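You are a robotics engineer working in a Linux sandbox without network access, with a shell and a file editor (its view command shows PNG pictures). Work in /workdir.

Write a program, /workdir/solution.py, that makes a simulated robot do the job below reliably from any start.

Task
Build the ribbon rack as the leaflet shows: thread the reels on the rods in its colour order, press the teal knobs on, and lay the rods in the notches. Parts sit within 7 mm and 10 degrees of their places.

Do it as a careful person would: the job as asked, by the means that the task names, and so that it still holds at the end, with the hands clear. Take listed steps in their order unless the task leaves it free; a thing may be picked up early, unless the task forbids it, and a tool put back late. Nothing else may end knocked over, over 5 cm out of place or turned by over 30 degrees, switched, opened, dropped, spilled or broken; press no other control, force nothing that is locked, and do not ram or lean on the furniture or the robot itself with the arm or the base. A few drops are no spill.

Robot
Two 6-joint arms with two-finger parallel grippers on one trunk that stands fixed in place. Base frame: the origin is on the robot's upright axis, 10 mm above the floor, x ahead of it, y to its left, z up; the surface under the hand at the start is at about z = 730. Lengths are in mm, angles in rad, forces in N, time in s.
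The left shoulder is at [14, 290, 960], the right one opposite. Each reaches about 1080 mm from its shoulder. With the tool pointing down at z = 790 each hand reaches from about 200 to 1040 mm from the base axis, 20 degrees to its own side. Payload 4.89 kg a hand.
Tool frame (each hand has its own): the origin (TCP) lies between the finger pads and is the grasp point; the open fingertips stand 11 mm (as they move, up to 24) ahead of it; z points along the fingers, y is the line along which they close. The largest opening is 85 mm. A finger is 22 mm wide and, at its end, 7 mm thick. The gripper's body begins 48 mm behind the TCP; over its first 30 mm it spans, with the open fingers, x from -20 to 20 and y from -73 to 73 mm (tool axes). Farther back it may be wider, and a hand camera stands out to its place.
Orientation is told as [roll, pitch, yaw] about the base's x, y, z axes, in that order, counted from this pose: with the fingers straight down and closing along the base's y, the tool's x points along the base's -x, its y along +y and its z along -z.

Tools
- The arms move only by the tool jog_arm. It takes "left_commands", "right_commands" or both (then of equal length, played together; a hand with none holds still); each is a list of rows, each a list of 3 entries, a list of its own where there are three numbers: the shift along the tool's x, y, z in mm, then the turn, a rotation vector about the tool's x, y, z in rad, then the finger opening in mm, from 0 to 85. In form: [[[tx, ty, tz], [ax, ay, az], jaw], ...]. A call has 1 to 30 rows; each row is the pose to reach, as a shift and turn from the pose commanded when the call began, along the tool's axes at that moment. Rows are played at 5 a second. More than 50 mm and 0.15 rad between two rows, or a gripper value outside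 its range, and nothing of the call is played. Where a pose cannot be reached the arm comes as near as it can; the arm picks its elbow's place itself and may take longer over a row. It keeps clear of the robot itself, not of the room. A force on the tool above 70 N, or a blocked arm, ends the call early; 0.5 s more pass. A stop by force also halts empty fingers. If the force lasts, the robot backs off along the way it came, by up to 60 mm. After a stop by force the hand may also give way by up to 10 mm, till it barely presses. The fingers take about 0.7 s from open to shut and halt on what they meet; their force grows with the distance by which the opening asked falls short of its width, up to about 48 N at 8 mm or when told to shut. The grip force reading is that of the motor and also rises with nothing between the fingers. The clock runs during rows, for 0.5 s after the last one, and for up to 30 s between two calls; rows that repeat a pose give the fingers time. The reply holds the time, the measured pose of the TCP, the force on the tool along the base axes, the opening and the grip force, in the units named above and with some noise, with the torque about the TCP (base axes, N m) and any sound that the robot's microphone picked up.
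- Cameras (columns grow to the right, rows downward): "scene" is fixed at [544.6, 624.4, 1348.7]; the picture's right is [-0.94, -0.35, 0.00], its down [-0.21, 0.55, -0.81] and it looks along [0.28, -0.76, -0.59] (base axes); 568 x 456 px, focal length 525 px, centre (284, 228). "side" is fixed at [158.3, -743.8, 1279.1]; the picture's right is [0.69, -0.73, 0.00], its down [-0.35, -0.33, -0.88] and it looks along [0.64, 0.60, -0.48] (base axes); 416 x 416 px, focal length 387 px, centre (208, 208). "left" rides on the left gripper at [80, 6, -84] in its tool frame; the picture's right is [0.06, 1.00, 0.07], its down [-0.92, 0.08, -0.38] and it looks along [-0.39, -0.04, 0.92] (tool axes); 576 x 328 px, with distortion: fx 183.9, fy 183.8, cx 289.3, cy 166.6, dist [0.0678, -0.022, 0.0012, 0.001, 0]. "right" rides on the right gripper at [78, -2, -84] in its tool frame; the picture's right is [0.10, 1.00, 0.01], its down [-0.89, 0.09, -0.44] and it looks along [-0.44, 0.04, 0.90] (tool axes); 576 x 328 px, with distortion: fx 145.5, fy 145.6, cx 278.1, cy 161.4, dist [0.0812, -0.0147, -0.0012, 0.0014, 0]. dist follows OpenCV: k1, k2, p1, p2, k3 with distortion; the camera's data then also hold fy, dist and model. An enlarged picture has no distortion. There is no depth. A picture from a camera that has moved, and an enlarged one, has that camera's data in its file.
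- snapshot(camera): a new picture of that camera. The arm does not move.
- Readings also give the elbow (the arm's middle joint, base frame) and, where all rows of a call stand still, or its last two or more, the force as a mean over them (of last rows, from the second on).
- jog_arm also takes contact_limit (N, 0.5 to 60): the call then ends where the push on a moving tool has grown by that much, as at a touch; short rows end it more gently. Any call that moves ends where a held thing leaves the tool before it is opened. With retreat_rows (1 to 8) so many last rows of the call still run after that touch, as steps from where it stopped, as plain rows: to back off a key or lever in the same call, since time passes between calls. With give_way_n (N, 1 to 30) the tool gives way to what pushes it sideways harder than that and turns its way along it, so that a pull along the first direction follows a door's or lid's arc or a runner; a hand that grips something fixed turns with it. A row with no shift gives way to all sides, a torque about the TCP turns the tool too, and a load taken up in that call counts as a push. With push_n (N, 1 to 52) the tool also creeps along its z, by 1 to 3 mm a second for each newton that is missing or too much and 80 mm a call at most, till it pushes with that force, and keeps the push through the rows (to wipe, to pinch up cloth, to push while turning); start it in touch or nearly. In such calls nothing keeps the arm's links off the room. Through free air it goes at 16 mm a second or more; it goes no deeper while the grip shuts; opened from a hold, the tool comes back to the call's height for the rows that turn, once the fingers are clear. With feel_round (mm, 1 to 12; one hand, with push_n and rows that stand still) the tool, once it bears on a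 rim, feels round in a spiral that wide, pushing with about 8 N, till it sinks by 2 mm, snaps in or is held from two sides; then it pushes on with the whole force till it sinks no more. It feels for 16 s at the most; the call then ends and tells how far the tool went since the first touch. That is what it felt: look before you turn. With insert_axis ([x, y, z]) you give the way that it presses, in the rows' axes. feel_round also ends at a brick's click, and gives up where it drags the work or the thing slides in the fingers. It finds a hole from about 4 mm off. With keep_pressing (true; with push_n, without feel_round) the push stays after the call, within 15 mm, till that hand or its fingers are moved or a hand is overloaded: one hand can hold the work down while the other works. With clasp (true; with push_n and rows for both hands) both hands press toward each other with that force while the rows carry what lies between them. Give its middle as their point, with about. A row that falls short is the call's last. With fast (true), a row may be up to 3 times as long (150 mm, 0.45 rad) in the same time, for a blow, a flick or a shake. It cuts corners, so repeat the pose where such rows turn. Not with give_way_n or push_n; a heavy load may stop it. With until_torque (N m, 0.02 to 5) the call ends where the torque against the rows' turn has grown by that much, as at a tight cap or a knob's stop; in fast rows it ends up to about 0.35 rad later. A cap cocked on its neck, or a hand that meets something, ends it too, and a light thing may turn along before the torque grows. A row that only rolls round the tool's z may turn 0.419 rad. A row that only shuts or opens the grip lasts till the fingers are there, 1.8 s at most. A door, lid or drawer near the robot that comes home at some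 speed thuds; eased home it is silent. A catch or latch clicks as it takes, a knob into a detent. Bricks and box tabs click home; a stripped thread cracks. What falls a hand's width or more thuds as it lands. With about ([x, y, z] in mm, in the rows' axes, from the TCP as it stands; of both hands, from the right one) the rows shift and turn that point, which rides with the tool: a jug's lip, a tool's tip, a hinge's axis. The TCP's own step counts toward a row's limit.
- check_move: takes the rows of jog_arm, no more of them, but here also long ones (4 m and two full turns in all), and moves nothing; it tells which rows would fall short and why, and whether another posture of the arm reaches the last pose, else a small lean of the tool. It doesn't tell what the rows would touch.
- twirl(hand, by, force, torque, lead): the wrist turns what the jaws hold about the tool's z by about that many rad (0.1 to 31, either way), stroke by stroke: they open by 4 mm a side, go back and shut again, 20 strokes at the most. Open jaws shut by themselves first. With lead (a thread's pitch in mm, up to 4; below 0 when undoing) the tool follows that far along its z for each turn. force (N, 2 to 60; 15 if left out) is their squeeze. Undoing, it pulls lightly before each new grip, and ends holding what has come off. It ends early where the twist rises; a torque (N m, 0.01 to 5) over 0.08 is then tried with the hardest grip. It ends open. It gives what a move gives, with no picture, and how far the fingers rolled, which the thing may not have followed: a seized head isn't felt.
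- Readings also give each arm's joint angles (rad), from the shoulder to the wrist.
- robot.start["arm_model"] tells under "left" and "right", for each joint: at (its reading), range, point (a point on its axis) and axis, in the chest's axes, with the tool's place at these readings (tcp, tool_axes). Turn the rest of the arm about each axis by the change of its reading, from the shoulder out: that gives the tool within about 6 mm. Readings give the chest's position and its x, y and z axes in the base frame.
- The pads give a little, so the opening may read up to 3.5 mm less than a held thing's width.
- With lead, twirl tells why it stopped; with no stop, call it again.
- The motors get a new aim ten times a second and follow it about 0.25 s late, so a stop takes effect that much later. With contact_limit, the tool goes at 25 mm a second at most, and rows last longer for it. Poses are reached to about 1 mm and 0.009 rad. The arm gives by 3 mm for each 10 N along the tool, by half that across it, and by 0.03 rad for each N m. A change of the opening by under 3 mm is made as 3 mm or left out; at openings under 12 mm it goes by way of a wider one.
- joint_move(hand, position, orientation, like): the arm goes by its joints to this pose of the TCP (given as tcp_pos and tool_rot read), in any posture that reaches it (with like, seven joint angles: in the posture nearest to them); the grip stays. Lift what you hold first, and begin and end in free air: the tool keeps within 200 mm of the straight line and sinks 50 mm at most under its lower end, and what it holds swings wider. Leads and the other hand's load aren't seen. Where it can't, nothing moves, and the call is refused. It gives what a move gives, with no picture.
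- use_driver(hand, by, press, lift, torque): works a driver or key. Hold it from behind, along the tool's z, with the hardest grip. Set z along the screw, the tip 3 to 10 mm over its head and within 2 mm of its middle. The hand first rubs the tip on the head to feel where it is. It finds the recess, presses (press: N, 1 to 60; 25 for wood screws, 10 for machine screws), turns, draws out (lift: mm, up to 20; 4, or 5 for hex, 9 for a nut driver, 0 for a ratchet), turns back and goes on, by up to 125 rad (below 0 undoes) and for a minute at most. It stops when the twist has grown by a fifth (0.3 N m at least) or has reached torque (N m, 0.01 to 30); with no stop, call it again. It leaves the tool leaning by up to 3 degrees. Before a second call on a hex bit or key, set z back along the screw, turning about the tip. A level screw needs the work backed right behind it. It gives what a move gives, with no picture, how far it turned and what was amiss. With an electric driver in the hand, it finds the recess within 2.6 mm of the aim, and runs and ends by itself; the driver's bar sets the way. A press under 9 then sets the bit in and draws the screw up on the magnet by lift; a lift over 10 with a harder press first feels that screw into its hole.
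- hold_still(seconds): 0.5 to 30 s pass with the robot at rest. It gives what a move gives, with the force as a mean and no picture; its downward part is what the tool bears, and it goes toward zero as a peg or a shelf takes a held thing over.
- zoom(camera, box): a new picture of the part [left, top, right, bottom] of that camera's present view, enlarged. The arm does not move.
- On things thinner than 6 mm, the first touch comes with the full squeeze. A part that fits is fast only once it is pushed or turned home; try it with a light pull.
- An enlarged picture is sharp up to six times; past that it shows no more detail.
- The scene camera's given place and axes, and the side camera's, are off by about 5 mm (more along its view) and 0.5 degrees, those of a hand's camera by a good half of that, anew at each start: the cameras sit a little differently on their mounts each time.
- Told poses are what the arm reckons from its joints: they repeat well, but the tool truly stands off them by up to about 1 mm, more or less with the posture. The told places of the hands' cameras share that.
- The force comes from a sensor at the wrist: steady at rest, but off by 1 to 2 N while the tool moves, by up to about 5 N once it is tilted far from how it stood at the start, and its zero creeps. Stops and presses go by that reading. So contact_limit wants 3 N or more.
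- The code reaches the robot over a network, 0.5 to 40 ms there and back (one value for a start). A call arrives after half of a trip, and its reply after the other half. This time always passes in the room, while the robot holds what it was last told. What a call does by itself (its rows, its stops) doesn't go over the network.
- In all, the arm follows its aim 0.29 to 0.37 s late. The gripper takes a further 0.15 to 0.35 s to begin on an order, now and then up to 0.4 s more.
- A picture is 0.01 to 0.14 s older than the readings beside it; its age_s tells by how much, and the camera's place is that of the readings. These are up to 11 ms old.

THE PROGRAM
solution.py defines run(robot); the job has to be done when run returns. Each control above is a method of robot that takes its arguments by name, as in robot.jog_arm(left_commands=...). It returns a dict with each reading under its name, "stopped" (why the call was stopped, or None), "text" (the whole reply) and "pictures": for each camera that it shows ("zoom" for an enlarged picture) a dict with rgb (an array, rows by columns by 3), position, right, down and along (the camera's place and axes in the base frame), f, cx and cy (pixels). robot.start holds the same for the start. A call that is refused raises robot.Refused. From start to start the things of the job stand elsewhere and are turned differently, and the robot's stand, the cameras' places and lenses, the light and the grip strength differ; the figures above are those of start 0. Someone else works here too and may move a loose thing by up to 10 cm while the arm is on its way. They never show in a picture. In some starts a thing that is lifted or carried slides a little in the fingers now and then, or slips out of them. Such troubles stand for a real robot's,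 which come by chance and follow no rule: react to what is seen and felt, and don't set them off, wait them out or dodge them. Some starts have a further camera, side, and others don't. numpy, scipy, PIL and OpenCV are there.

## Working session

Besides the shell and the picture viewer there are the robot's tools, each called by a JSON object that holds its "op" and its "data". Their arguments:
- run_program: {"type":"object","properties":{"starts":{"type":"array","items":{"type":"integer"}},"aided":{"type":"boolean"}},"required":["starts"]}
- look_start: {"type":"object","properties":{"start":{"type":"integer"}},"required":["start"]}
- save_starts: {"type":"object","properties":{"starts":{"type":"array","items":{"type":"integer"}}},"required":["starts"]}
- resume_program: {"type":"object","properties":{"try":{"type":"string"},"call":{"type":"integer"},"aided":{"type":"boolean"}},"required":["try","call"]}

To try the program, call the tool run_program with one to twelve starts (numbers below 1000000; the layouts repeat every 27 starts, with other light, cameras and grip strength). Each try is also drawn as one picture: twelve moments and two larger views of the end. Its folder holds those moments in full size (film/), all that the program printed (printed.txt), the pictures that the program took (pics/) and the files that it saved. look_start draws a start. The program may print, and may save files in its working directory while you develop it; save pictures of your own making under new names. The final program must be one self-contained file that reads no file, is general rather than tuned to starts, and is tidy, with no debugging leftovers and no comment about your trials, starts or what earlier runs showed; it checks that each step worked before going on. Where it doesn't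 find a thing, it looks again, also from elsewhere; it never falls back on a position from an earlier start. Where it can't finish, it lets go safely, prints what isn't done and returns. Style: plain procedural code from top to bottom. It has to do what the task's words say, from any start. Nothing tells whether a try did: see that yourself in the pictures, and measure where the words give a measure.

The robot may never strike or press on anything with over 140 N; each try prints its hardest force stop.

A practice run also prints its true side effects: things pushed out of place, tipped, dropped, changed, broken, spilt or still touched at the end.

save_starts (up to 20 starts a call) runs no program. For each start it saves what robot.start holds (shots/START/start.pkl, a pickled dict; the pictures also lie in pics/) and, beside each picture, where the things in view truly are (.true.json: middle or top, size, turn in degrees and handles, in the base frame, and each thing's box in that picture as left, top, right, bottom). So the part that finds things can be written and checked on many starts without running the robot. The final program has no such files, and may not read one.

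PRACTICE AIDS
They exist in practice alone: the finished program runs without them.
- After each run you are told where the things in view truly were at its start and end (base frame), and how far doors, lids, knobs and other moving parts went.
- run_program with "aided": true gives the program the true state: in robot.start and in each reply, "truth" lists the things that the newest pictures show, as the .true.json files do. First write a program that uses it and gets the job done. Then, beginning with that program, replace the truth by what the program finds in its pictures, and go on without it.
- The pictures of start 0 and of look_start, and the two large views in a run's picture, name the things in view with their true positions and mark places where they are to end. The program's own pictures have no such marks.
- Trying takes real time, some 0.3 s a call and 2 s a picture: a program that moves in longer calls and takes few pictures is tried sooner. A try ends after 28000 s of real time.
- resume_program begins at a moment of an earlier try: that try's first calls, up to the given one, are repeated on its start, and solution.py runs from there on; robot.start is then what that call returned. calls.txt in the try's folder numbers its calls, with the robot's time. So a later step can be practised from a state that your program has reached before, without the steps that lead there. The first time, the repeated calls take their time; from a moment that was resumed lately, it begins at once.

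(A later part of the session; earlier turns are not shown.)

```bash
cd /workdir && cat src/i_hand.py
```

```text
# ---------------------------------------------------------------- handling

def load():
    """The held thing, where it is now."""
    return dict(job["held"]["thing"], pose=tool(job["held"]["hand"]) @ job["held"]["pose"])


def move(hand, path, **options):
    """Move one hand and see that it keeps its load. Tells whether a touch that was allowed ended the move."""
    stop, held = play({hand: path}, **options), job["held"]
    if stop and "left the tool" in stop:
        play({hand: 4 * [tool(hand)]})
    if held and (job["reading"][held["hand"] + "_width"] < 3 or job["reading"][held["hand"] + "_grasp_force"] < 4):
        held["thing"]["pose"] = load()["pose"]
        job.update(held={}, doubted=held["thing"])
        raise Trouble(f"the {held['thing']['name']} slipped out of the fingers")
    if stop and not options:
        raise Trouble(stop)
    return bool(stop)


def park(hand):
    if length((tool(hand) - rest_pose(hand))[:3, 3]) > 10:
        move(hand, way_to(hand, rest_pose(hand)))


def travel(hand, goal):
    park(OTHER[hand])
    move(hand, way_to(hand, goal) + [goal])


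def adjust(hand, goal, within=0.7):
    """Go to a pose nearby, and make up for what the arm falls short."""
    for _ in range(4):
        move(hand, straight(tool(hand), goal, 20) + [goal])
        if length((tool(hand) - goal)[:2, 3]) < within:
            break


def lower(hand, goal, step=5.0):
    """Go slowly to a pose. Tells whether something was touched on the way."""
    return move(hand, straight(tool(hand), goal, step), contact_limit=5)


def push_down(hand, force, **options):
    move(hand, 4 * [tool(hand)], push_n=force, insert_axis=(-tool(hand)[2, :3]).tolist(), **options)


def look_at(hand, thing, in_front=()):
    middle, balls = middle_of(thing), finger_balls(job["reading"][hand + "_width"]) - [0, 0, 0, 1.2]
    fingers = {"shape": {"balls": balls}, "pose": tool(hand), "size": np.ones(3)}
    return unhidden(look(hand, middle, length(outline_of(thing) - middle).max() + 12), thing, [fingers, *in_front])


def check_place(hand, thing):
    """See that a thing is about where it is thought to be, and note its place exactly.

    A poor view will do for a thing that has just been seen there from three sides.
    """
    job["doubted"] = thing
    view = look_at(hand, thing, [load()] if job["held"] else [])
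    freedoms = dict(shift=4, rise=0.2, tilt=0.05 * (thing["kind"] in CARD), spin=0.05)
    found = fit(thing, [view], **freedoms)
    if found["match"] < 0.6:
        aside = best_fit([dict(thing, pose=shifted(thing["pose"], 5 * way)) for way in heading(0.9 * np.arange(7))], [view], **freedoms)
        note("  aside?", found["match"], aside["match"])  # dbg
        found = aside if aside["match"] > max(found["match"] + 0.15, 0.55) else found
    note("  place", thing["name"], found["match"], (found["pose"] - thing["pose"])[:3, 3])  # dbg
    keep("place", view, thing, found)  # dbg
    if found["match"] > 0.45:
        relocate(thing, fit_core(found, view, [0], shift=1, rise=0.2, spin=0)["pose"])
    elif job["unmoved"] is not thing or found["match"] < 0.25:
        raise Trouble(f"the {thing['name']} is not where it was expected")


def squared(pose):
    """A pose in the tool's frame, as the pads make it if they lie flat on a side's faces."""
    across = pose[:3, 0]
    if abs(across[1]) < 0.9:
        return pose
    return frame(pose[:3, 3] * [1, 0, 1], swing(across, np.sign(across[1]) * Y) @ pose[:3, :3])


def check_load(hand):
    """See how the held thing sits in the fingers."""
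    held, thing = job["held"], load()
    if thing["kind"] == "side":
        thing["shape"] = dict(thing["shape"], play=0.3)
    view = look_at(hand, thing)
    found = fit(thing, [view], shift=1, rise=1, tilt=0.1 if thing["kind"] in CARD else 0.02, spin=0.02)
    if found["match"] < 0.7:
        slips = [frame((x, 0, z), turn(angle * Y)) for x in (-8, -4, 0, 4, 8) for z in (-3, 1, 5, 9) for angle in (-0.25, 0, 0.25)]
        guesses = [dict(thing, pose=tool(hand) @ slip @ held["pose"]) for slip in slips]
        slipped = best_fit(guesses, [view], shift=3, rise=3, tilt=0.1)
        note("  slipped?", found["match"], slipped["match"])  # dbg
        found = slipped if slipped["match"] > found["match"] + 0.1 else found
    note("  load", thing["name"], found["match"], (inverse(tool(hand)) @ found["pose"] - held["pose"])[:3, 3], np.degrees(turn_vector((inverse(tool(hand)) @ found["pose"] @ inverse(held["pose"]))[:3, :3])))  # dbg
    keep("load", view, thing, found)  # dbg
    if found["match"] > 0.4:
        found = fit_core(found, view, [0, -1.3, -2.6], shift=1.5, rise=1.5, spin=0)
        held["pose"] = squared(inverse(tool(hand)) @ found["pose"])


def tool_for(goal, height=0.0):
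    """The tool's pose, turned no more than is needed, that holds its load so high over the goal."""
    now = load()
    if now["kind"] != "side":
        goal = frame(goal[:3, 3], swing(now["pose"][:3, 2], goal[:3, 2]) @ now["pose"][:3, :3])
    return shifted(goal, height * Z) @ inverse(job["held"]["pose"])


def best_end(goals, skip):
    """Of all the poses that the goals allow the held thing, the one that is easiest to reach, or None."""
    held = job["held"]
    ends = [pose for goal in goals for pose in spun(held["thing"], goal)]
    index = easiest(held["hand"], ends @ inverse(held["pose"]), held["release"], skip)[1]
    return None if index is None else ends[index]


def carry_over(goals, skip, height):
    """Bring the held thing so high over the best of the goals, and give that one.

    Where the camera looks down on a reel or knob, it stops short so as not to hide the goal.
    """
    hand, end = job["held"]["hand"], best_end(goals, skip)
    if end is None:
        raise Trouble(f"there is no room to put the {load()['name']} in its place")
    pose = end @ inverse(job["held"]["pose"])
    if skip and pose[2, 0] > 0:
        pose = shifted(pose, pose[:3, 2] * [-90, -90, 0])
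    travel(hand, upward(hand, pose, height)[-1])
    check_load(hand)
    return end


def let_go(hand):
    held = job["held"]
    held["thing"]["pose"] = load()["pose"]
    job.update(held={}, doubted=held["thing"])
    set_opening(hand, held["release"])
    move(hand, straight(tool(hand), shifted(tool(hand), 20 * Z), 10) + upward(hand, shifted(tool(hand), 20 * Z), 75))


def grasp(thing, grip):
    hand = grip["hand"]
    note("take", thing["name"], hand, grip["cost"], thing["pose"][:3, 3], lean_of(thing), np.degrees(np.arctan2(grip["tool"][0, 2], -grip["tool"][2, 2])))  # dbg
    thing["pose"], job["opening"][hand], job["doubted"] = grip["start"], grip["opening"], thing
    travel(hand, upward(hand, thing["pose"] @ grip["tool"], 100)[-1])
    for height in (25, 0):
        check_place(hand, thing)
        goal = thing["pose"] @ grip["tool"]
        touched = lower(hand, shifted(goal, height * Z))
        if (touched or not height) and length((tool(hand) - goal)[:3, 3]) > 3:
            job["shunned"].append(goal)
            raise Trouble(f"the fingers did not get down to the {thing['name']}")
    width = set_opening(hand, grip["width"] - 4 if grip["width"] > 16 else 0)
    note("  width", width, grip["width"], job["reading"][hand + "_grasp_force"], (tool(hand) - thing["pose"] @ grip["tool"])[:3, 3])  # dbg
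    if abs(width + 1 - grip["width"]) > 4 or job["reading"][hand + "_grasp_force"] < 6:
        set_opening(hand, grip["opening"])
        raise Trouble(f"the fingers missed the {thing['name']}")
    thing["pose"], job["held"] = None, dict(grip, thing=thing, pose=squared(inverse(grip["tool"])))
    move(hand, straight(tool(hand), shifted(tool(hand), 22 * Z), 8))


def take_up(thing, goals, skip=()):
    """Get the thing into a hand that can bring it to one of the goals, and give that hand."""
    if job["held"] and (job["held"]["thing"] is not thing or best_end(goals, skip) is None):
        set_down()
    for _ in range(5):
        if job["held"]:
            return job["held"]["hand"]
        grip = plan_move(locate(thing), goals, skip)
        if grip:
            grasp(thing, grip)
        else:
            make_room(thing)
    raise Trouble(f"the {thing['name']} can't be gripped")


def resting_goals(thing, fallen):
    turns = range(0, 360, 45) if fallen or thing["kind"] == "side" else [0]
    return [frame(point, turn(np.radians(angle) * Z)) @ resting_poses(thing, fallen)[0]
            for point, merit in free_places(thing) for angle in turns]


def set_down():
    """Put the held thing on a free place, upright if the grip allows it."""
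    hand, thing = job["held"]["hand"], job["held"]["thing"]
    goals = resting_goals(thing, False)
    end = carry_over(goals if best_end(goals, ()) is not None else resting_goals(thing, True), (), 35)
    if not lower(hand, tool_for(end, 5)):
        lower(hand, tool_for(end, -10), 1.0)
    note("  down", (load()["pose"] - end)[:3, 3], job["reading"][hand + "_wrist_force"])  # dbg
    let_go(hand)
    thing["pose"] = frame([*thing["pose"][:2, 3], end[2, 3]], end[:3, :3])
    check_place(hand, thing)


def make_room(thing):
    """Where no grip serves: shift the thing to a free place, or else the nearest part that can be shifted."""
    loose = [other for other in placed_things() if other["kind"] not in ("base", "board", "leaflet") and "seat" not in other]
    for other in sorted(loose, key=lambda other: distance_to(thing, outline_of(other)).min() - 99 * (other is thing))[:5]:
        for fallen in (False, True) if lean_of(other) > 40 else (False,):
            grip = plan_move(other, resting_goals(other, fallen))
            if grip:
                grasp(other, grip)
                return set_down()
    raise Trouble(f"the {thing['name']} is out of the hands' reach")


# ---------------------------------------------------------------- looking over the table

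def tour(with_depth):
    """Wide views of the whole table from both hands, each time from other places, and points on what stands there."""
    views, rows = [], []
    job["tours"] += 1
    aside = 25 * np.sin(2.1 * (job["tours"] - 1))
    for x, left, right, pitch, yaw in ((540, 410, -160, 0, 0), (540, 160, -410, 0, 0), (790, 160, -410, -0.25, 0),
                                       (790, 410, -160, -0.25, 0), (690, 300, -300, 0, -1.9), (690, 300, -300, -0.45, 0),
                                       (690, 300, -300, 0, 1.9), (600, 170, -170, -1.0, 0)):
        move_both({hand: frame((x - aside, y, 1075), tool_axes(0.3 * OUTWARD[hand] * (abs(y) > 400), pitch, yaw))
                   for hand, y in zip(HANDS, (left, right))})
        views += [look_wide(hand) for hand in HANDS]
        if with_depth and left != -right:
            rows += [(hand, []) for hand in HANDS]
            for step in np.array([0, 20, 30]) * -np.sign(left + right):
                if step:
                    move_both({hand: shifted(tool(hand), step * (tool(hand) @ job["mount"][hand])[:3, 0]) for hand in HANDS})
                for hand, row in rows[-2:]:
                    row.append(enlarge(hand, (-1.2, -0.75), (1.2, 0.6)))
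    move_both({hand: rest_pose(hand) for hand in HANDS})
    keep_tour(views, rows)  # dbg
    return views, rows


def move_both(goals):
    stop = play({hand: sweep(hand, tool(hand), goal) + [goal] for hand, goal in goals.items()})
    if stop:
        raise Trouble(stop)


def survey():
    """Find the kit and whatever else is on the table, and read the leaflet."""
    job.update(things=[], camera_fix={hand: np.eye(4) for hand in HANDS}, scale=0.96, table=732.0)
    move_both({hand: shifted(tool(hand), (1080 - tool(hand)[2, 3]) * Z) for hand in HANDS})
    views, rows = tour(with_depth=True)
    calibrate(views)
    measure_kit(views)
    job["things"] = list_kit()
    take_stock(views)
    for name in ("base", "first board", "second board", "leaflet"):
        if part(name)["pose"] is None:
            raise Trouble(f"the {name} is not in sight")
    find_bench()
    map_clutter(np.vstack([depth_points(hand, row) for hand, row in rows]))
    read_leaflet(views)


def search_table():
    if job["held"]:
        set_down()
    for hand in HANDS:
        park(hand)
        job["opening"][hand] = 85
    take_stock(tour(with_depth=False)[0])


def locate(thing):
    """The thing, searched for first if its place is unknown."""
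    if thing["pose"] is None:
        search_table()
    if thing["pose"] is None:
        raise Trouble(f"the {thing['name']} is nowhere to be seen")
    return thing


def vantage(hand, point, roll):
    """A pose from which the hand looks down on a point, as steeply as the arm's reach and the room allow, or None."""
    outward = unit((point - rest_pose(hand)[:3, 3] + 300 * X) * [1, 1, 0])
    for slope, height in itertools.product(np.arange(0, 1, 0.15), (235, 320)):
        pose = pose_with_roll(hand, point + height * (Z - slope * outward), unit(slope * outward - Z), roll)
        if spare_reach(hand, pose) > 5 and room_for(hand, pose, 85) > 25:
            return pose
    return None


def look_around(thing):
    """Look from three sides at where a thing was last known to be, and take stock there."""
    point = np.append(middle_of(thing)[:2], job["table"])
    hand, views = HANDS[int(point[1] < 0)], []
    for roll in (-2.0, 0.0, 2.0):
        pose = vantage(hand, point, roll)
        if pose is not None:
            travel(hand, pose)
            if not job["held"] and job["opening"][hand] < 85:
                set_opening(hand, 85)
            views.append(without(look_wide(hand), [load()] if job["held"] else []))
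    keep_around(views, thing)  # dbg
    take_stock(views, np.add.outer(point[:2], (-170, 170)), thing)
    job["unmoved"] = thing if thing["pose"] is not None and length((middle_of(thing) - point)[:2]) < 3 else None
```

```bash
cd /workdir && cat src/j_steps.py src/z_main.py; cat dbg.py src/dbg.py 2>/dev/null
```

```text
# ---------------------------------------------------------------- the steps of the job

def off_by(thing, pose):
    """How far a thing is from a pose, in mm; a turn about a round thing's axis doesn't count."""
    if thing["pose"] is None:
        return np.inf
    points = rectangle(0, 0, -40, 40, 0) if thing["kind"] == "side" else [0 * Z, 2 * own_points(thing, middle_of(thing)) + 5 * Z]
    return length(points_of(thing, points) - points_of(dict(thing, pose=pose), points)).max()


def nearest_loose(kind, pose):
    loose = [thing for thing in job["things"] if thing["kind"] == kind and "seat" not in thing]
    return min(loose, key=lambda thing: 0 if thing is job["held"].get("thing") else off_by(thing, pose))


def on_rod(rod, height):
    return rod["pose"] @ frame(rod["size"] * height * Z)


def confirm(hand, thing, pose, slack):
    """After letting go, see that the thing has come to rest in this pose."""
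    thing["pose"] = pose
    check_place(hand, thing)
    if off_by(thing, pose) > slack:
        raise Trouble(f"the {thing['name']} is not in its place")


def join(rod, thing):
    """From now on the reel or knob is a part of the rod."""
    job["things"] = [other for other in job["things"] if other is not thing]
    rod.update({"knob": thing} if thing["kind"] == "knob" else {"reels": rod["reels"] + [thing]})
    rod["shape"], job["doubted"] = rod_shape(rod["reels"], rod["knob"]), rod


def stand_rod(kind, slack=4.0):
    """See to it that the rod stands on its head, with room round it, where both hands reach it."""
    rod = part(f"{kind} rod")
    if rod is not job["held"].get("thing"):
        merit = standing_places(rod, locate(rod)["pose"][None, :3, 3])[1][0]
        if lean_of(rod) < 3 and (rod["reels"] or merit > free_places(rod)[0][1] - slack):
            rod["pose"] = frame(rod["pose"][:3, 3])
            return rod
    take_up(rod, resting_goals(rod, False))
    set_down()
    if lean_of(rod) > 3:
        raise Trouble(f"the {kind} rod does not stand yet")
    return rod


def ready_rod(kind):
    """Bring a rod to its working place at once, unless a side has to go first."""
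    rod = part(f"{kind} rod")
    if job["held"] or (rod["pose"] is not None and plan_move(rod, resting_goals(rod, False))):
        stand_rod(kind, slack=2.0)


def seat_side(slot):
    base = locate(part("base"))
    seat = frame(base["size"] * slot)
    side = nearest_loose("side", base["pose"] @ seat)
    if off_by(side, base["pose"] @ seat) > 3:
        hand = take_up(side, [base["pose"] @ seat])
        carry_over([base["pose"] @ seat], (), 75)
        check_place(hand, base)
        adjust(hand, tool_for(base["pose"] @ seat, 23), 0.3)
        lower(hand, tool_for(base["pose"] @ seat, -1.5), 1.5)
        note("  in", (load()["pose"] - base["pose"] @ seat)[:3, 3], job["reading"][hand + "_wrist_force"])  # dbg
        if (load()["pose"] - base["pose"])[2, 3] > 10:
            push_down(hand, 10, feel_round=3)
            note("  felt", (load()["pose"] - base["pose"] @ seat)[:3, 3], job["reading"][hand + "_wrist_force"])  # dbg
        if (load()["pose"] - base["pose"])[2, 3] > 10:
            raise Trouble("the side did not go into its slot")
        let_go(hand)
        check_place(hand, base)
        confirm(hand, side, base["pose"] @ seat, 3)
    side["seat"] = seat


def find_hidden():
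    """Look for the parts that the sides hid where they stood."""
    if len(placed_things()) < len(job["things"]):
        search_table()


def is_on(rod, thing, height):
    return rod["pose"] is not None and off_by(thing, on_rod(rod, height)) < 4


def slip_on(thing, rod, start, end, rest):
    """Take a reel or knob over the rod's tip from one height on the rod to another, and let it slide to its rest."""
    hand = take_up(thing, [on_rod(rod, end)], [rod["name"]])
    carry_over([on_rod(rod, end)], [rod["name"]], start + 55 - end)
    check_place(hand, rod)
    for aside in [0 * Z, *1.4 * heading(np.arange(6) * np.pi / 3)]:
        adjust(hand, shifted(tool_for(on_rod(rod, start)), aside), 0.5)
        lower(hand, shifted(tool_for(on_rod(rod, max(start - 18, end))), aside), 2.0)
        note("  on", (load()["pose"] - on_rod(rod, max(start - 18, end)))[:3, 3], job["reading"][hand + "_wrist_force"])  # dbg
        if own_points(rod, load()["pose"][:3, 3])[2] < start - 11.5:
            break
    else:
        raise Trouble(f"the {thing['name']} did not go over the rod's tip")
    if start - 18 > end:
        lower(hand, shifted(tool_for(on_rod(rod, end)), aside))
    let_go(hand)
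    confirm(hand, thing, on_rod(rod, rest), 12)
    if off_by(thing, on_rod(rod, rest)) > 2.5:
        rod["pose"] = shifted(rod["pose"], (thing["pose"] - rod["pose"])[:3, 3] * [1, 1, 0])


def thread_reel(kind):
    rod = part(f"{kind} rod")
    reel, height = part(rod["order"][len(rod["reels"])]), COLLAR + REEL * (len(rod["reels"]) + 0.5)
    if not is_on(rod, reel, height):
        slip_on(reel, stand_rod(kind), ROD_TIP + 15, max(95, height + 2), height)
    join(rod, reel)


def press_knob(kind):
    rod = stand_rod(kind)
    knob = nearest_loose("knob", on_rod(rod, KNOB_SEAT))
    if not is_on(rod, knob, KNOB_SEAT + 1):
        job["snapped"] = False
        slip_on(knob, rod, ROD_TIP + 6, KNOB_SEAT + 2, KNOB_SEAT + 1)
    top = on_rod(rod, KNOB_SEAT + 28)
    top[:2, 3] = knob["pose"][:2, 3]
    poses = spun(knob, top) @ frame(fingertip(0) * Z, FINGERS_DOWN)
    (cost, index), hand = min(((easiest(hand, poses, 0, [rod["name"], knob["name"]]), hand) for hand in HANDS),
                              key=lambda choice: choice[0][0] + length((tool(choice[1]) - top)[:3, 3]) / 100)
    if index is None:
        raise Trouble("no hand can press on the knob")
    job["opening"][hand] = 0
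    travel(hand, shifted(poses[index], 40 * Z))
    check_place(hand, knob)
    adjust(hand, shifted(poses[index], 8 * Z))
    lower(hand, shifted(poses[index], -4 * Z), 1.5)
    for force in (15, 25, 37, 52):
        push_down(hand, force)
        note("  press", force, job["snapped"], (tool(hand) - poses[index])[:3, 3], job["reading"][hand + "_wrist_force"])  # dbg
        if job["snapped"]:
            break
    proud = (tool(hand) - poses[index])[2, 3]
    move(hand, upward(hand, tool(hand), 70))
    if not job["snapped"] and abs(proud) > 1.5:
        raise Trouble("the knob did not snap on")
    join(rod, knob)


def lay_rod(kind):
    base, rod = locate(part("base")), part(f"{kind} rod")
    seat = frame(base["size"] * NOTCHES[kind], turn(np.pi / 2 * Y))
    if off_by(rod, base["pose"] @ seat) > 4.5:
        hand = take_up(rod, [base["pose"] @ seat])
        carry_over([base["pose"] @ seat], (), 75)
        check_place(hand, base)
        adjust(hand, tool_for(base["pose"] @ seat, 38))
        check_load(hand)
        adjust(hand, tool_for(base["pose"] @ seat, 38))
        lower(hand, tool_for(base["pose"] @ seat, -1), 2.0)
        note("  laid", (load()["pose"] - base["pose"] @ seat)[:3, 3], job["reading"][hand + "_wrist_force"])  # dbg
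        if off_by(load(), base["pose"] @ seat) > 6:
            raise Trouble(f"the {kind} rod did not go into its notches")
        let_go(hand)
        confirm(hand, rod, base["pose"] @ seat, 4.5)
    rod["seat"] = seat


def recover():
    """After a trouble: lift the hands clear, and see how things stand where it happened."""
    for hand in HANDS:
        move(hand, climb(hand, tool(hand), 195))
    if job["doubted"] and job["doubted"]["pose"] is not None:
        look_around(job["doubted"])


def attempt(step, *arguments):
    """Try a step until it has worked, five times at the most. Tells whether it has."""
    job.update(doubted=None, unmoved=None, shunned=[])
    for count in range(5):
        try:
            note("STEP", step.__name__, arguments, count, "call", job.get("calls"))  # dbg
            keep_state(step, arguments, count)  # dbg
            if count:
                recover()
            step(*arguments)
            return True
        except (Trouble, job["robot"].Refused) as trouble:
            note("TROUBLE", trouble)  # dbg
            print(f"Trouble: {trouble}")
    return False


def withdraw():
    """Put down whatever is held, and take both hands away from the work."""
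    if job["held"]:
        set_down()
    for hand in HANDS:
        park(hand)


def run(robot):
    job.update(robot=robot, reading=robot.start, lens=robot.start["pictures"], opening={hand: 85 for hand in HANDS},
               held={}, snapped=False, tours=0, bench=np.eye(4), clutter=cKDTree(np.empty((0, 3))))
    job["mount"] = {hand: inverse(tool(hand)) @ told_camera(job["lens"][hand]) for hand in HANDS}
    steps = [("find the parts and read the leaflet", survey)]
    steps += [(f"stand the {kind} rod up", ready_rod, kind) for kind in CARD]
    steps += [(f"put side {k + 1} into its slot", seat_side, slot) for k, slot in enumerate(SLOTS)]
    steps += [("find the remaining parts", find_hidden)]
    steps += [(f"thread {kind} reel {k + 1}", thread_reel, kind) for kind in CARD for k in range(len(COLOURS))]
    steps += [(f"press a knob onto the {kind} rod", press_knob, kind) for kind in CARD]
    steps += [(f"lay the {kind} rod into its notches", lay_rod, kind) for kind in CARD]
    steps = begin_debug(steps)  # dbg
    while steps and attempt(*steps[0][1:]):
        steps.pop(0)
    attempt(withdraw)
    print("Not done: " + "; ".join(step[0] for step in steps) if steps else "The ribbon rack is built.")


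import pickle, os, time as _time
np.set_printoptions(precision=2, suppress=True, linewidth=200)
RESUME = None
_count = itertools.count()
def note(*a):
    a = [round(float(x), 2) if isinstance(x, (float, np.floating)) else x for x in a]
    with open("log.txt", "a") as f: print("%6.1f" % job.get("reading", {}).get("time", 0), *a, file=f)
def dump(name, what):
    pickle.dump(what, open(name + ".pkl", "wb"))
def _slim(v):
    return dict({k: x for k, x in v.items() if k not in ("tree", "pixels", "angles")}, rgb=cv2.imencode(".png", np.clip(v["rgb"], 0, 255).astype(np.uint8))[1], valid=cv2.imencode(".png", v["valid"].astype(np.uint8))[1])
def _state():
    return {k: v for k, v in job.items() if k not in ("robot", "steps")}
def keep(tag, view, thing, found):
    with open("looks.pkl", "ab") as f: pickle.dump(dict(tag=tag, time=job["reading"]["time"], view=_slim(view), thing=thing, found=found, tool=tool(view["hand"])), f)
def keep_tour(views, rows):
    dump("tour%d" % job["tours"], dict(views=[_slim(v) for v in views], trios=rows, job=_state()))
def keep_around(views, thing):
    dump("around%d" % job["reading"]["time"], dict(views=[_slim(v) for v in views], name=thing["name"], job=_state()))
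def keep_state(step, arguments, count):
    with open("states.pkl", "ab") as f: pickle.dump(dict(_state(), left=len(job["steps"]), lens=None), f)
def heard(r):
    for line in r["text"].split("\n"):
        if "heard" in line or "out of reach" in line: note("  !", line[:170])
class _Counting:
    def __init__(s, robot): s.r = robot; s.Refused = robot.Refused
    def __getattr__(s, n):
        def f(**k):
            job["calls"] = job.get("calls", 0) + 1
            return getattr(s.r, n)(**k)
        return f
def begin_debug(steps):
    job["robot"] = _Counting(job["robot"]); job["steps"] = steps
    return steps
DROPS = []
_way_to = way_to
def way_to(hand, goal):
    path = _way_to(hand, goal); held = job["held"]
    if held.get("hand") == hand:
        tag = held["thing"]["kind"] + ("L" if held["thing"].get("reels") else "")
        seen = job.setdefault("lifted", []); seen.append(tag)
        if tag in DROPS and seen.count(tag) == 1 + int(job["table"] * 1000 + len(tag)) % 2:
            move(hand, path[:8]); jaw = job["opening"][hand]; note("TEST DROP", held["thing"]["name"], load()["pose"][:3, 3])
            job["opening"][hand] = held["width"] + 10; play({hand: path[7:11]}); set_opening(hand, jaw)
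            return [tool(hand)] * 31
    return path
```

```bash
cd /workdir && cat src/h_plan.py src/e_arm.py
```

```text
# ---------------------------------------------------------------- choosing grips, places and ways

def lean_of(thing):
    return np.degrees(np.arccos(np.clip(thing["pose"][2, 2], -1, 1)))


def spun(thing, pose):
    """All poses in which a thing looks the same, the first with its y axis level."""
    if thing["kind"] == "side":
        return [pose]
    first = np.arctan2(pose[2, 1], pose[2, 0]) if abs(pose[2, 2]) < 0.999 else -np.arctan2(pose[1, 0], pose[0, 0])
    return [pose @ frame(axes=turn((first + angle) * Z)) for angle in np.arange(24) * np.pi / 12]


def new_grip(thing, point, width, degrees, beyond, cost, aside=0.0, facing=np.eye(3)):
    """The tool's pose on a thing: leaning so from its axis, with the fingertips so far beyond the gripped point."""
    width *= thing["size"][0]
    axes = facing @ turn(np.radians(degrees) * Y) @ FINGERS_DOWN
    return {"tool": frame(thing["size"] * point, axes) @ frame((aside, 0, beyond - fingertip(width))),
            "width": width, "opening": width + 17, "release": width + 12, "gap": 3, "cost": cost}


def shallow_grip(thing, point, width, degrees, depth, cost, facing=np.eye(3)):
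    """A grip whose lowest finger corner reaches only so far under the gripped point."""
    aside = np.clip(degrees / 3, -7, 7)
    beyond = (depth - (11 - abs(aside)) * np.sin(np.radians(abs(degrees)))) / np.cos(np.radians(degrees))
    return new_grip(thing, point, width, degrees, beyond, cost, aside, facing)


def grips_on(thing):
    kind = thing["kind"]
    if kind in CARD:
        width = 2 * thing["shape"]["drums"][0][0]
        grips = [shallow_grip(thing, 0 * Z, width, a, 6, abs(a) / 12) for a in (0, 12, -12, 24, -24, 36, -36)]
        grips += [new_grip(thing, 0 * Z, width, a, 9, 6) for a in (50, -50)]
    elif kind == "side":
        grips = [new_grip(thing, (lean * 1.1, y, z), 8, a, 10, abs(y) / 25 + abs(a) / 15 + abs(lean),
                          facing=turn(np.radians(lean) * Y) @ turn(way * np.pi / 2 * Z))
                 for y, z in ((6, 50), (-16, 46), (36, 52), (58, 62), (-57, 42)) for a in (0, 20, -20)
                 for lean in (0, 4, -4) for way in (1, -1)]
        on_prongs = [shallow_grip(thing, (0, y, z), 26, a, 2.7, 9, turn(face * np.pi / 2 * Y) @ turn(way * np.pi * Z))
                     for y, z in ((-57, 47), (57, 82)) for a in (45, -45, 33, -33) for face in (1, -1) for way in (0, 1)]
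        grips += [dict(grip, opening=grip["width"] + 7, release=grip["width"] + 7, gap=0) for grip in on_prongs]
    elif kind == "knob":
        grips = [new_grip(thing, 22 * Z, 32, a, 10 - abs(a) / 12, abs(a) / 12) for a in (0, 15, -15, 30, -30, 45, -45, 60, -60)]
        grips += [shallow_grip(thing, 21 * Z, 32, a, 4.3, 6, turn(np.pi * X)) for a in (35, -35, 48, -48)]
    elif thing["reels"]:
        middle = (COLLAR + REEL * max(len(thing["reels"]) // 2, 0.5)) * Z
        grips = [new_grip(thing, middle, 2 * thing["reels"][0]["shape"]["drums"][0][0], a, 11, abs(abs(a) - 62) / 15 + (a < 0))
                 for a in (45, -45, 55, -55, 65, -65, 75, -75, 85, -85)]
    else:
        grips = [new_grip(thing, 125 * Z, 10, a, 18, abs(a) / 12) for a in (0, 15, -15, 30, -30)]
        grips += [new_grip(thing, z * Z, 10, a, beyond, 4 + abs(z - 55) / 30 - beyond / 4, -7 * np.sin(np.radians(2 * a)))
                  for z in (55, 75, 100) for a in (40, -40, 52, -52, 64, -64, 76, -76, 94, -94, 115, -115) for beyond in (1, 5)]
    fitting = []
    for grip in sorted(grips, key=lambda grip: grip["cost"]):
        centres, radii = arm_balls("left", grip["tool"], grip["opening"])
        if (distance_to(dict(thing, pose=np.eye(4)), centres) - radii)[:-10].min() > grip["gap"]:
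            fitting.append(grip)
    return fitting


def easiest(hand, poses, opening, skip):
    """The cost of coming straight down to the best of these tool poses, and its index. What has failed costs more."""
    poses = np.array(poses)
    spare = np.minimum(spare_reach(hand, poses), spare_reach(hand, frame(25 * Z) @ poses))
    usable = np.nonzero((spare > 0) & (poses[:, 2, 2] < -0.05))[0]
    gaps = np.full(len(poses), 40.0)
    for lifts in ([0], [15, 35, 60, 90, 125]):
        if len(usable):
            raised = np.array([frame(lift * Z) @ poses[usable] for lift in lifts])
            gaps[usable] = np.minimum(gaps[usable], room_for(hand, raised, opening, skip).min(0))
            usable = usable[gaps[usable] > 1]
    if not len(usable):
        return np.inf, None
    poses = poses[usable]
    costs = (40 / np.minimum(gaps[usable], 20) - 2 + 10 / (spare[usable] + 5) + 0.12 * np.abs(roll_of(hand, poses))
             + 1 + poses[:, 2, 2] + np.maximum(-OUTWARD[hand] * poses[:, 1, 3], 0) / 500)
    for failed in job["shunned"]:
        alike = (np.abs(poses[:, :3, 1] @ failed[:3, 1]) > 0.85) & (poses[:, :3, 2] @ failed[:3, 2] > 0.9)
        costs += 6 * (alike & (length((poses - failed)[:, :3, 3]) < 15))
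    return costs.min(), usable[costs.argmin()]


def plan_move(thing, goals, skip=(), ignore=()):
    """The hand and the tool's pose on the thing with which it is best taken to one of the goals, or None."""
    best, starts = {"cost": np.inf}, spun(thing, thing["pose"])
    ends = [pose for goal in goals for pose in spun(thing, goal)]
    if 40 < lean_of(thing) < 140:
        starts = starts[::12]
    for grip, hand in itertools.product(grips_on(thing), HANDS):
        if grip["cost"] + 0.7 > best["cost"]:
            break
        taking, index = easiest(hand, starts @ grip["tool"], grip["opening"], [thing["name"], *ignore])
        if grip["cost"] + taking < best["cost"]:
            cost = grip["cost"] + taking + easiest(hand, ends @ grip["tool"], grip["release"], [thing["name"], *skip])[0]
            if cost < best["cost"]:
                best = dict(grip, hand=hand, cost=cost, start=starts[index])
    return best if "hand" in best else None


def standing_places(thing, points):
    """The floor under these points, and how good a place each is to stand a thing on and work at it with either hand."""
    points = points * [1, 1, 0] + job["table"] * Z
    on_bench = carry(inverse(job["bench"]), points)
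    merit = np.minimum(on_bench[:, 0] + 40, 0) / 50 + np.minimum(job["clutter"].query(points + 40 * Z)[0], 170) / 30
    level = on_bench[:, 0] > -140
    for other in placed_things([thing["name"]]):
        if other["kind"] == "board":
            u, v, _ = own_points(other, points).T
            inside = -corner_distance(np.abs(u) - 121, np.abs(v + 40.5) - 163.5)
            points[inside > 0, 2] = other["pose"][2, 3]
            level &= (np.abs(inside) > 26) & (np.hypot(u, v) > 50) & (corner_distance(np.abs(u) - 40, np.abs(v - 80) - 14) > 28)
    near, far = np.full(len(points), 75.0), np.full(len(points), 160.0)
    for other in placed_things([thing["name"]]):
        if other["kind"] != "board":
            gaps = cKDTree(outline_of(other)[:, :2]).query(points[:, :2])[0] * (distance_to(other, points + 9 * Z) > 0)
            near = np.minimum(near, gaps)
            far = np.minimum(far, gaps + {"rod": 0, "side": 30, "base": 45, "leaflet": 0}.get(other["kind"], 999))
    spare = np.min([posture(hand, points + 230 * Z, -Z)[2] for hand in HANDS], axis=0)
    merit += near / 12 + far / 22 + np.minimum(spare, 60) / 20 - np.abs(points[:, 1]) / 300
    return points, np.where(level & (near > 30) & (spare > 0), merit, -np.inf)


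def free_places(thing):
    """The best places to stand a thing on, well apart, each with its merit."""
    points, merit = standing_places(thing, np.array(list(itertools.product(range(440, 860, 8), range(-360, 361, 8), [0.0]))))
    places, least = [], merit.max() - 1
    while len(places) < 3 and merit.max() > least:
        places.append((points[merit.argmax()], merit.max()))
        merit = np.where(length(points - places[-1][0]) > 70, merit, -np.inf)
    if not places:
        raise Trouble(f"there is no free place for the {thing['name']}")
    return places


def within_reach(hand, pose):
    """The pose, drawn in toward the arm's foot if it is too far out."""
    inward = unit((np.array([60, 420 * OUTWARD[hand], 0]) - pose[:3, 3]) * [1, 1, 0])
    drawn = (shifted(pose, pull * inward) for pull in range(0, 200, 4))
    return next((near for near in drawn if posture(hand, near[:3, 3], near[:3, 2])[2] > 0), pose)


def load_points(hand, poses):
    """Points on the fingertips and on what they hold, for these tool poses."""
    points = np.array(rectangle(-11, 11, -45, 45, 24), float)
    if job["held"].get("hand") == hand:
        points = np.vstack([points, outline_of(dict(job["held"]["thing"], pose=job["held"]["pose"]))[::3]])
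    return points @ np.swapaxes(poses[..., :3, :3], -1, -2) + poses[..., None, :3, 3]


def upward(hand, pose, rise):
    return [within_reach(hand, step) for step in straight(pose, shifted(pose, rise * Z), 35)]


def climb(hand, pose, height):
    """The way up from a pose until the fingers, their load and the camera are so high over the table."""
    lowest = min(load_points(hand, pose)[:, 2].min(), (pose @ job["mount"][hand])[2, 3] - 25)
    return upward(hand, pose, max(job["table"] + height - lowest, 0))


def way_to(hand, goal):
    """Up, across and down to a pose, no higher than there is need to."""
    ways = []
    for height, upright in itertools.product((195, 245, 300, 350), (False, True)):
        up, down = climb(hand, tool(hand), height), climb(hand, goal, height)[::-1]
        corners = [up[-1], down[0]]
        if upright:
            middle = within_reach(hand, frame((up[-1] + down[0])[:3, 3] / 2, FINGERS_DOWN))[:3, 3]
            corners.insert(1, pose_with_roll(hand, middle, -Z, np.mean(roll_of(hand, np.array(corners)))))
        across = np.array([pose for a, b in zip(corners, corners[1:]) for pose in sweep(hand, a, b)])
        gaps = np.minimum(room_for(hand, across, max(job["opening"][hand], 50)), free_space(load_points(hand, across), 0).min(-1) + 10)
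        ways.append((min(gaps.min(), 25 + 3 * (spare_reach(hand, across).min() + 3)), up + list(across) + down))
        if ways[-1][0] >= 25:
            break
    gap, path = max(ways, key=lambda way: way[0])
    if gap < 3:
        raise Trouble("the arm finds no free way")
    return [pose for a, b in zip([tool(hand)] + path, path + [goal]) for pose in straight(a, b)]


# ---------------------------------------------------------------- the arms and the room they need

def tool(hand):
    reading = job["reading"]
    return frame(reading[hand + "_tcp_pos"], tool_axes(*reading[hand + "_tool_rot"]))


def tool_axes(roll, pitch, yaw):
    return Rotation.from_euler("xyz", [roll, pitch, yaw]).as_matrix() @ FINGERS_DOWN


def posture(hand, place, pointing):
    """The arm for tool places and directions: its joints from wrist to elbow, the last axis but one, spare reach."""
    foot = np.array([60.0, 420 * OUTWARD[hand], 960])
    wrist = place - 242 * pointing
    out = (wrist - foot)[..., :2]
    pan = np.arctan2(out[..., 1], out[..., 0]) + OUTWARD[hand] * np.arcsin(np.minimum(134 / length(out), 1))
    across = heading(pan + np.pi / 2)
    bend = np.cross(pointing, across)
    knuckle = wrist - 100 * unit(bend)
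    forearm = knuckle + 134 * OUTWARD[hand] * across
    span, along = length(forearm - foot), unit(forearm - foot)
    run = np.clip((span ** 2 + 425 ** 2 - 392 ** 2) / (2 * span), 0, 425)[..., None]
    elbow = foot + run * along + np.sqrt(425 ** 2 - run ** 2) * np.cross(along, across)
    spare = np.minimum.reduce([815 - span, span - 260, length(out) - 270, np.minimum(wrist, knuckle)[..., 0] - 205,
                               300 * (length(bend) - 0.4), 300 * ((unit(bend) * heading(pan)).sum(-1) + 0.1)])
    return np.stack([wrist, knuckle, forearm, elbow], axis=-2), unit(bend), spare


def roll_of(hand, poses):
    """The angle of the last joint."""
    bend = posture(hand, poses[..., :3, 3], poses[..., :3, 2])[1]
    return np.arctan2((poses[..., :3, 0] * np.cross(poses[..., :3, 2], bend)).sum(-1), -(poses[..., :3, 0] * bend).sum(-1))


def pose_with_roll(hand, place, pointing, roll):
    bend = posture(hand, place, pointing)[1]
    x = np.sin(roll) * np.cross(pointing, bend) - np.cos(roll) * bend
    return frame(place, np.column_stack([x, np.cross(pointing, x), pointing]))


def spare_reach(hand, poses):
    return np.minimum(posture(hand, poses[..., :3, 3], poses[..., :3, 2])[2], 200 * (2.95 - np.abs(roll_of(hand, poses))))


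def fingertip(opening):
    """How far the fingertips stand ahead of the TCP."""
    return np.sqrt(57.15 ** 2 - (opening / 2 - 5.4) ** 2) - 32.5


def finger_balls(opening):
    """Balls (x, y, z, radius) that fill the fingers and the palm, in the tool's frame."""
    y, z = opening / 2, fingertip(opening)
    quarter = [(7.5, y + 3.8, z - 3.8, 4), (2.5, y + 3.8, z - 3.8, 4), (4, y + 7.3, z - 12, 7.7), (4, y + 7.3, z - 23, 7.7),
               (4, y + 7.3, z - 34, 7.7), (6, y + 12, z - 47, 11), (5, y + 22, z - 48, 11),
               (0, y / 2 + 44, z / 2 - 65, 10), (0, 62, -80, 12), (11, y / 2 + 10, z / 2 - 62, 9),
               (0, 45, -84, 12), (0, 24, -85, 20), (9, 14, -59, 12), (9, 0, -59, 12)]
    return np.unique([(i * a, j * b, c, r) for a, b, c, r in quarter for i in (-1, 1) for j in (-1, 1)], axis=0)


def arm_balls(hand, poses, opening):
    """Centres and radii of balls that fill the hand, its camera, the wrist and the forearm."""
    camera = carry(job["mount"][hand], -13 * Z)
    balls = np.vstack([finger_balls(opening), (*camera, 20), (55, 0, -116, 16), (-40, 10, -102, 20), (-40, -10, -102, 20),
                       (0, 0, -120, 41), (0, 0, -155, 43), (0, 0, -195, 46)])
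    shares = np.array([(1, 0, 0, 0), (0.5, 0.5, 0, 0), (0, 1, 0, 0), (0, 0.5, 0.5, 0)]
                      + [(0, 0, 1 - share, share) for share in np.linspace(0, 1, 6)])
    joints = shares @ posture(hand, poses[..., :3, 3], poses[..., :3, 2])[0]
    centres = balls[:, :3] @ np.swapaxes(poses[..., :3, :3], -1, -2) + poses[..., None, :3, 3]
    return np.concatenate([centres, joints], axis=-2), np.concatenate([balls[:, 3], np.full(len(shares), 66)])


def placed_things(skip=()):
    return [thing for thing in job["things"] if thing["pose"] is not None and thing["name"] not in skip]


def free_space(centres, radii, skip=()):
    """The gaps, up to 40 mm, between balls and the wall or what is on the table. A floor needs a much smaller gap."""
    points, radii = centres.reshape(-1, 3), np.broadcast_to(radii, centres.shape[:-1]).ravel()
    to_wall = np.maximum(WALL_DISTANCE + carry(inverse(job["bench"]), points)[:, 1], ROBOT_HALF_WIDTH + points[:, 1])
    gaps = np.minimum(job["clutter"].query(points, distance_upper_bound=106)[0], to_wall) - radii - 6
    gaps = np.minimum(np.minimum(gaps, 40), 8 * (points[:, 2] - job["table"] - radii))
    for thing in placed_things(skip):
        outline = outline_of(thing)
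        near = np.maximum(outline.min(0) - 18 * Z - points, points - outline.max(0)).max(1) < gaps + radii
        gaps[near] = np.minimum(gaps[near], (distance_to(thing, points[near]) - radii[near]) * (8 if thing["kind"] == "board" else 1))
    return gaps.reshape(centres.shape[:-1])


def room_for(hand, poses, opening, skip=()):
    """For each pose, the least gap between the arm and the things round it, the resting other arm among them."""
    centres, radii = arm_balls(hand, poses, opening)
    other = cKDTree(arm_balls(OTHER[hand], rest_pose(OTHER[hand]), 40)[0][-18:])
    return np.minimum(free_space(centres, radii, skip), other.query(centres, distance_upper_bound=190)[0] - 75 - radii).min(-1)


def rest_pose(hand):
    return frame((410, 365 * OUTWARD[hand], 1080), FINGERS_DOWN)
```

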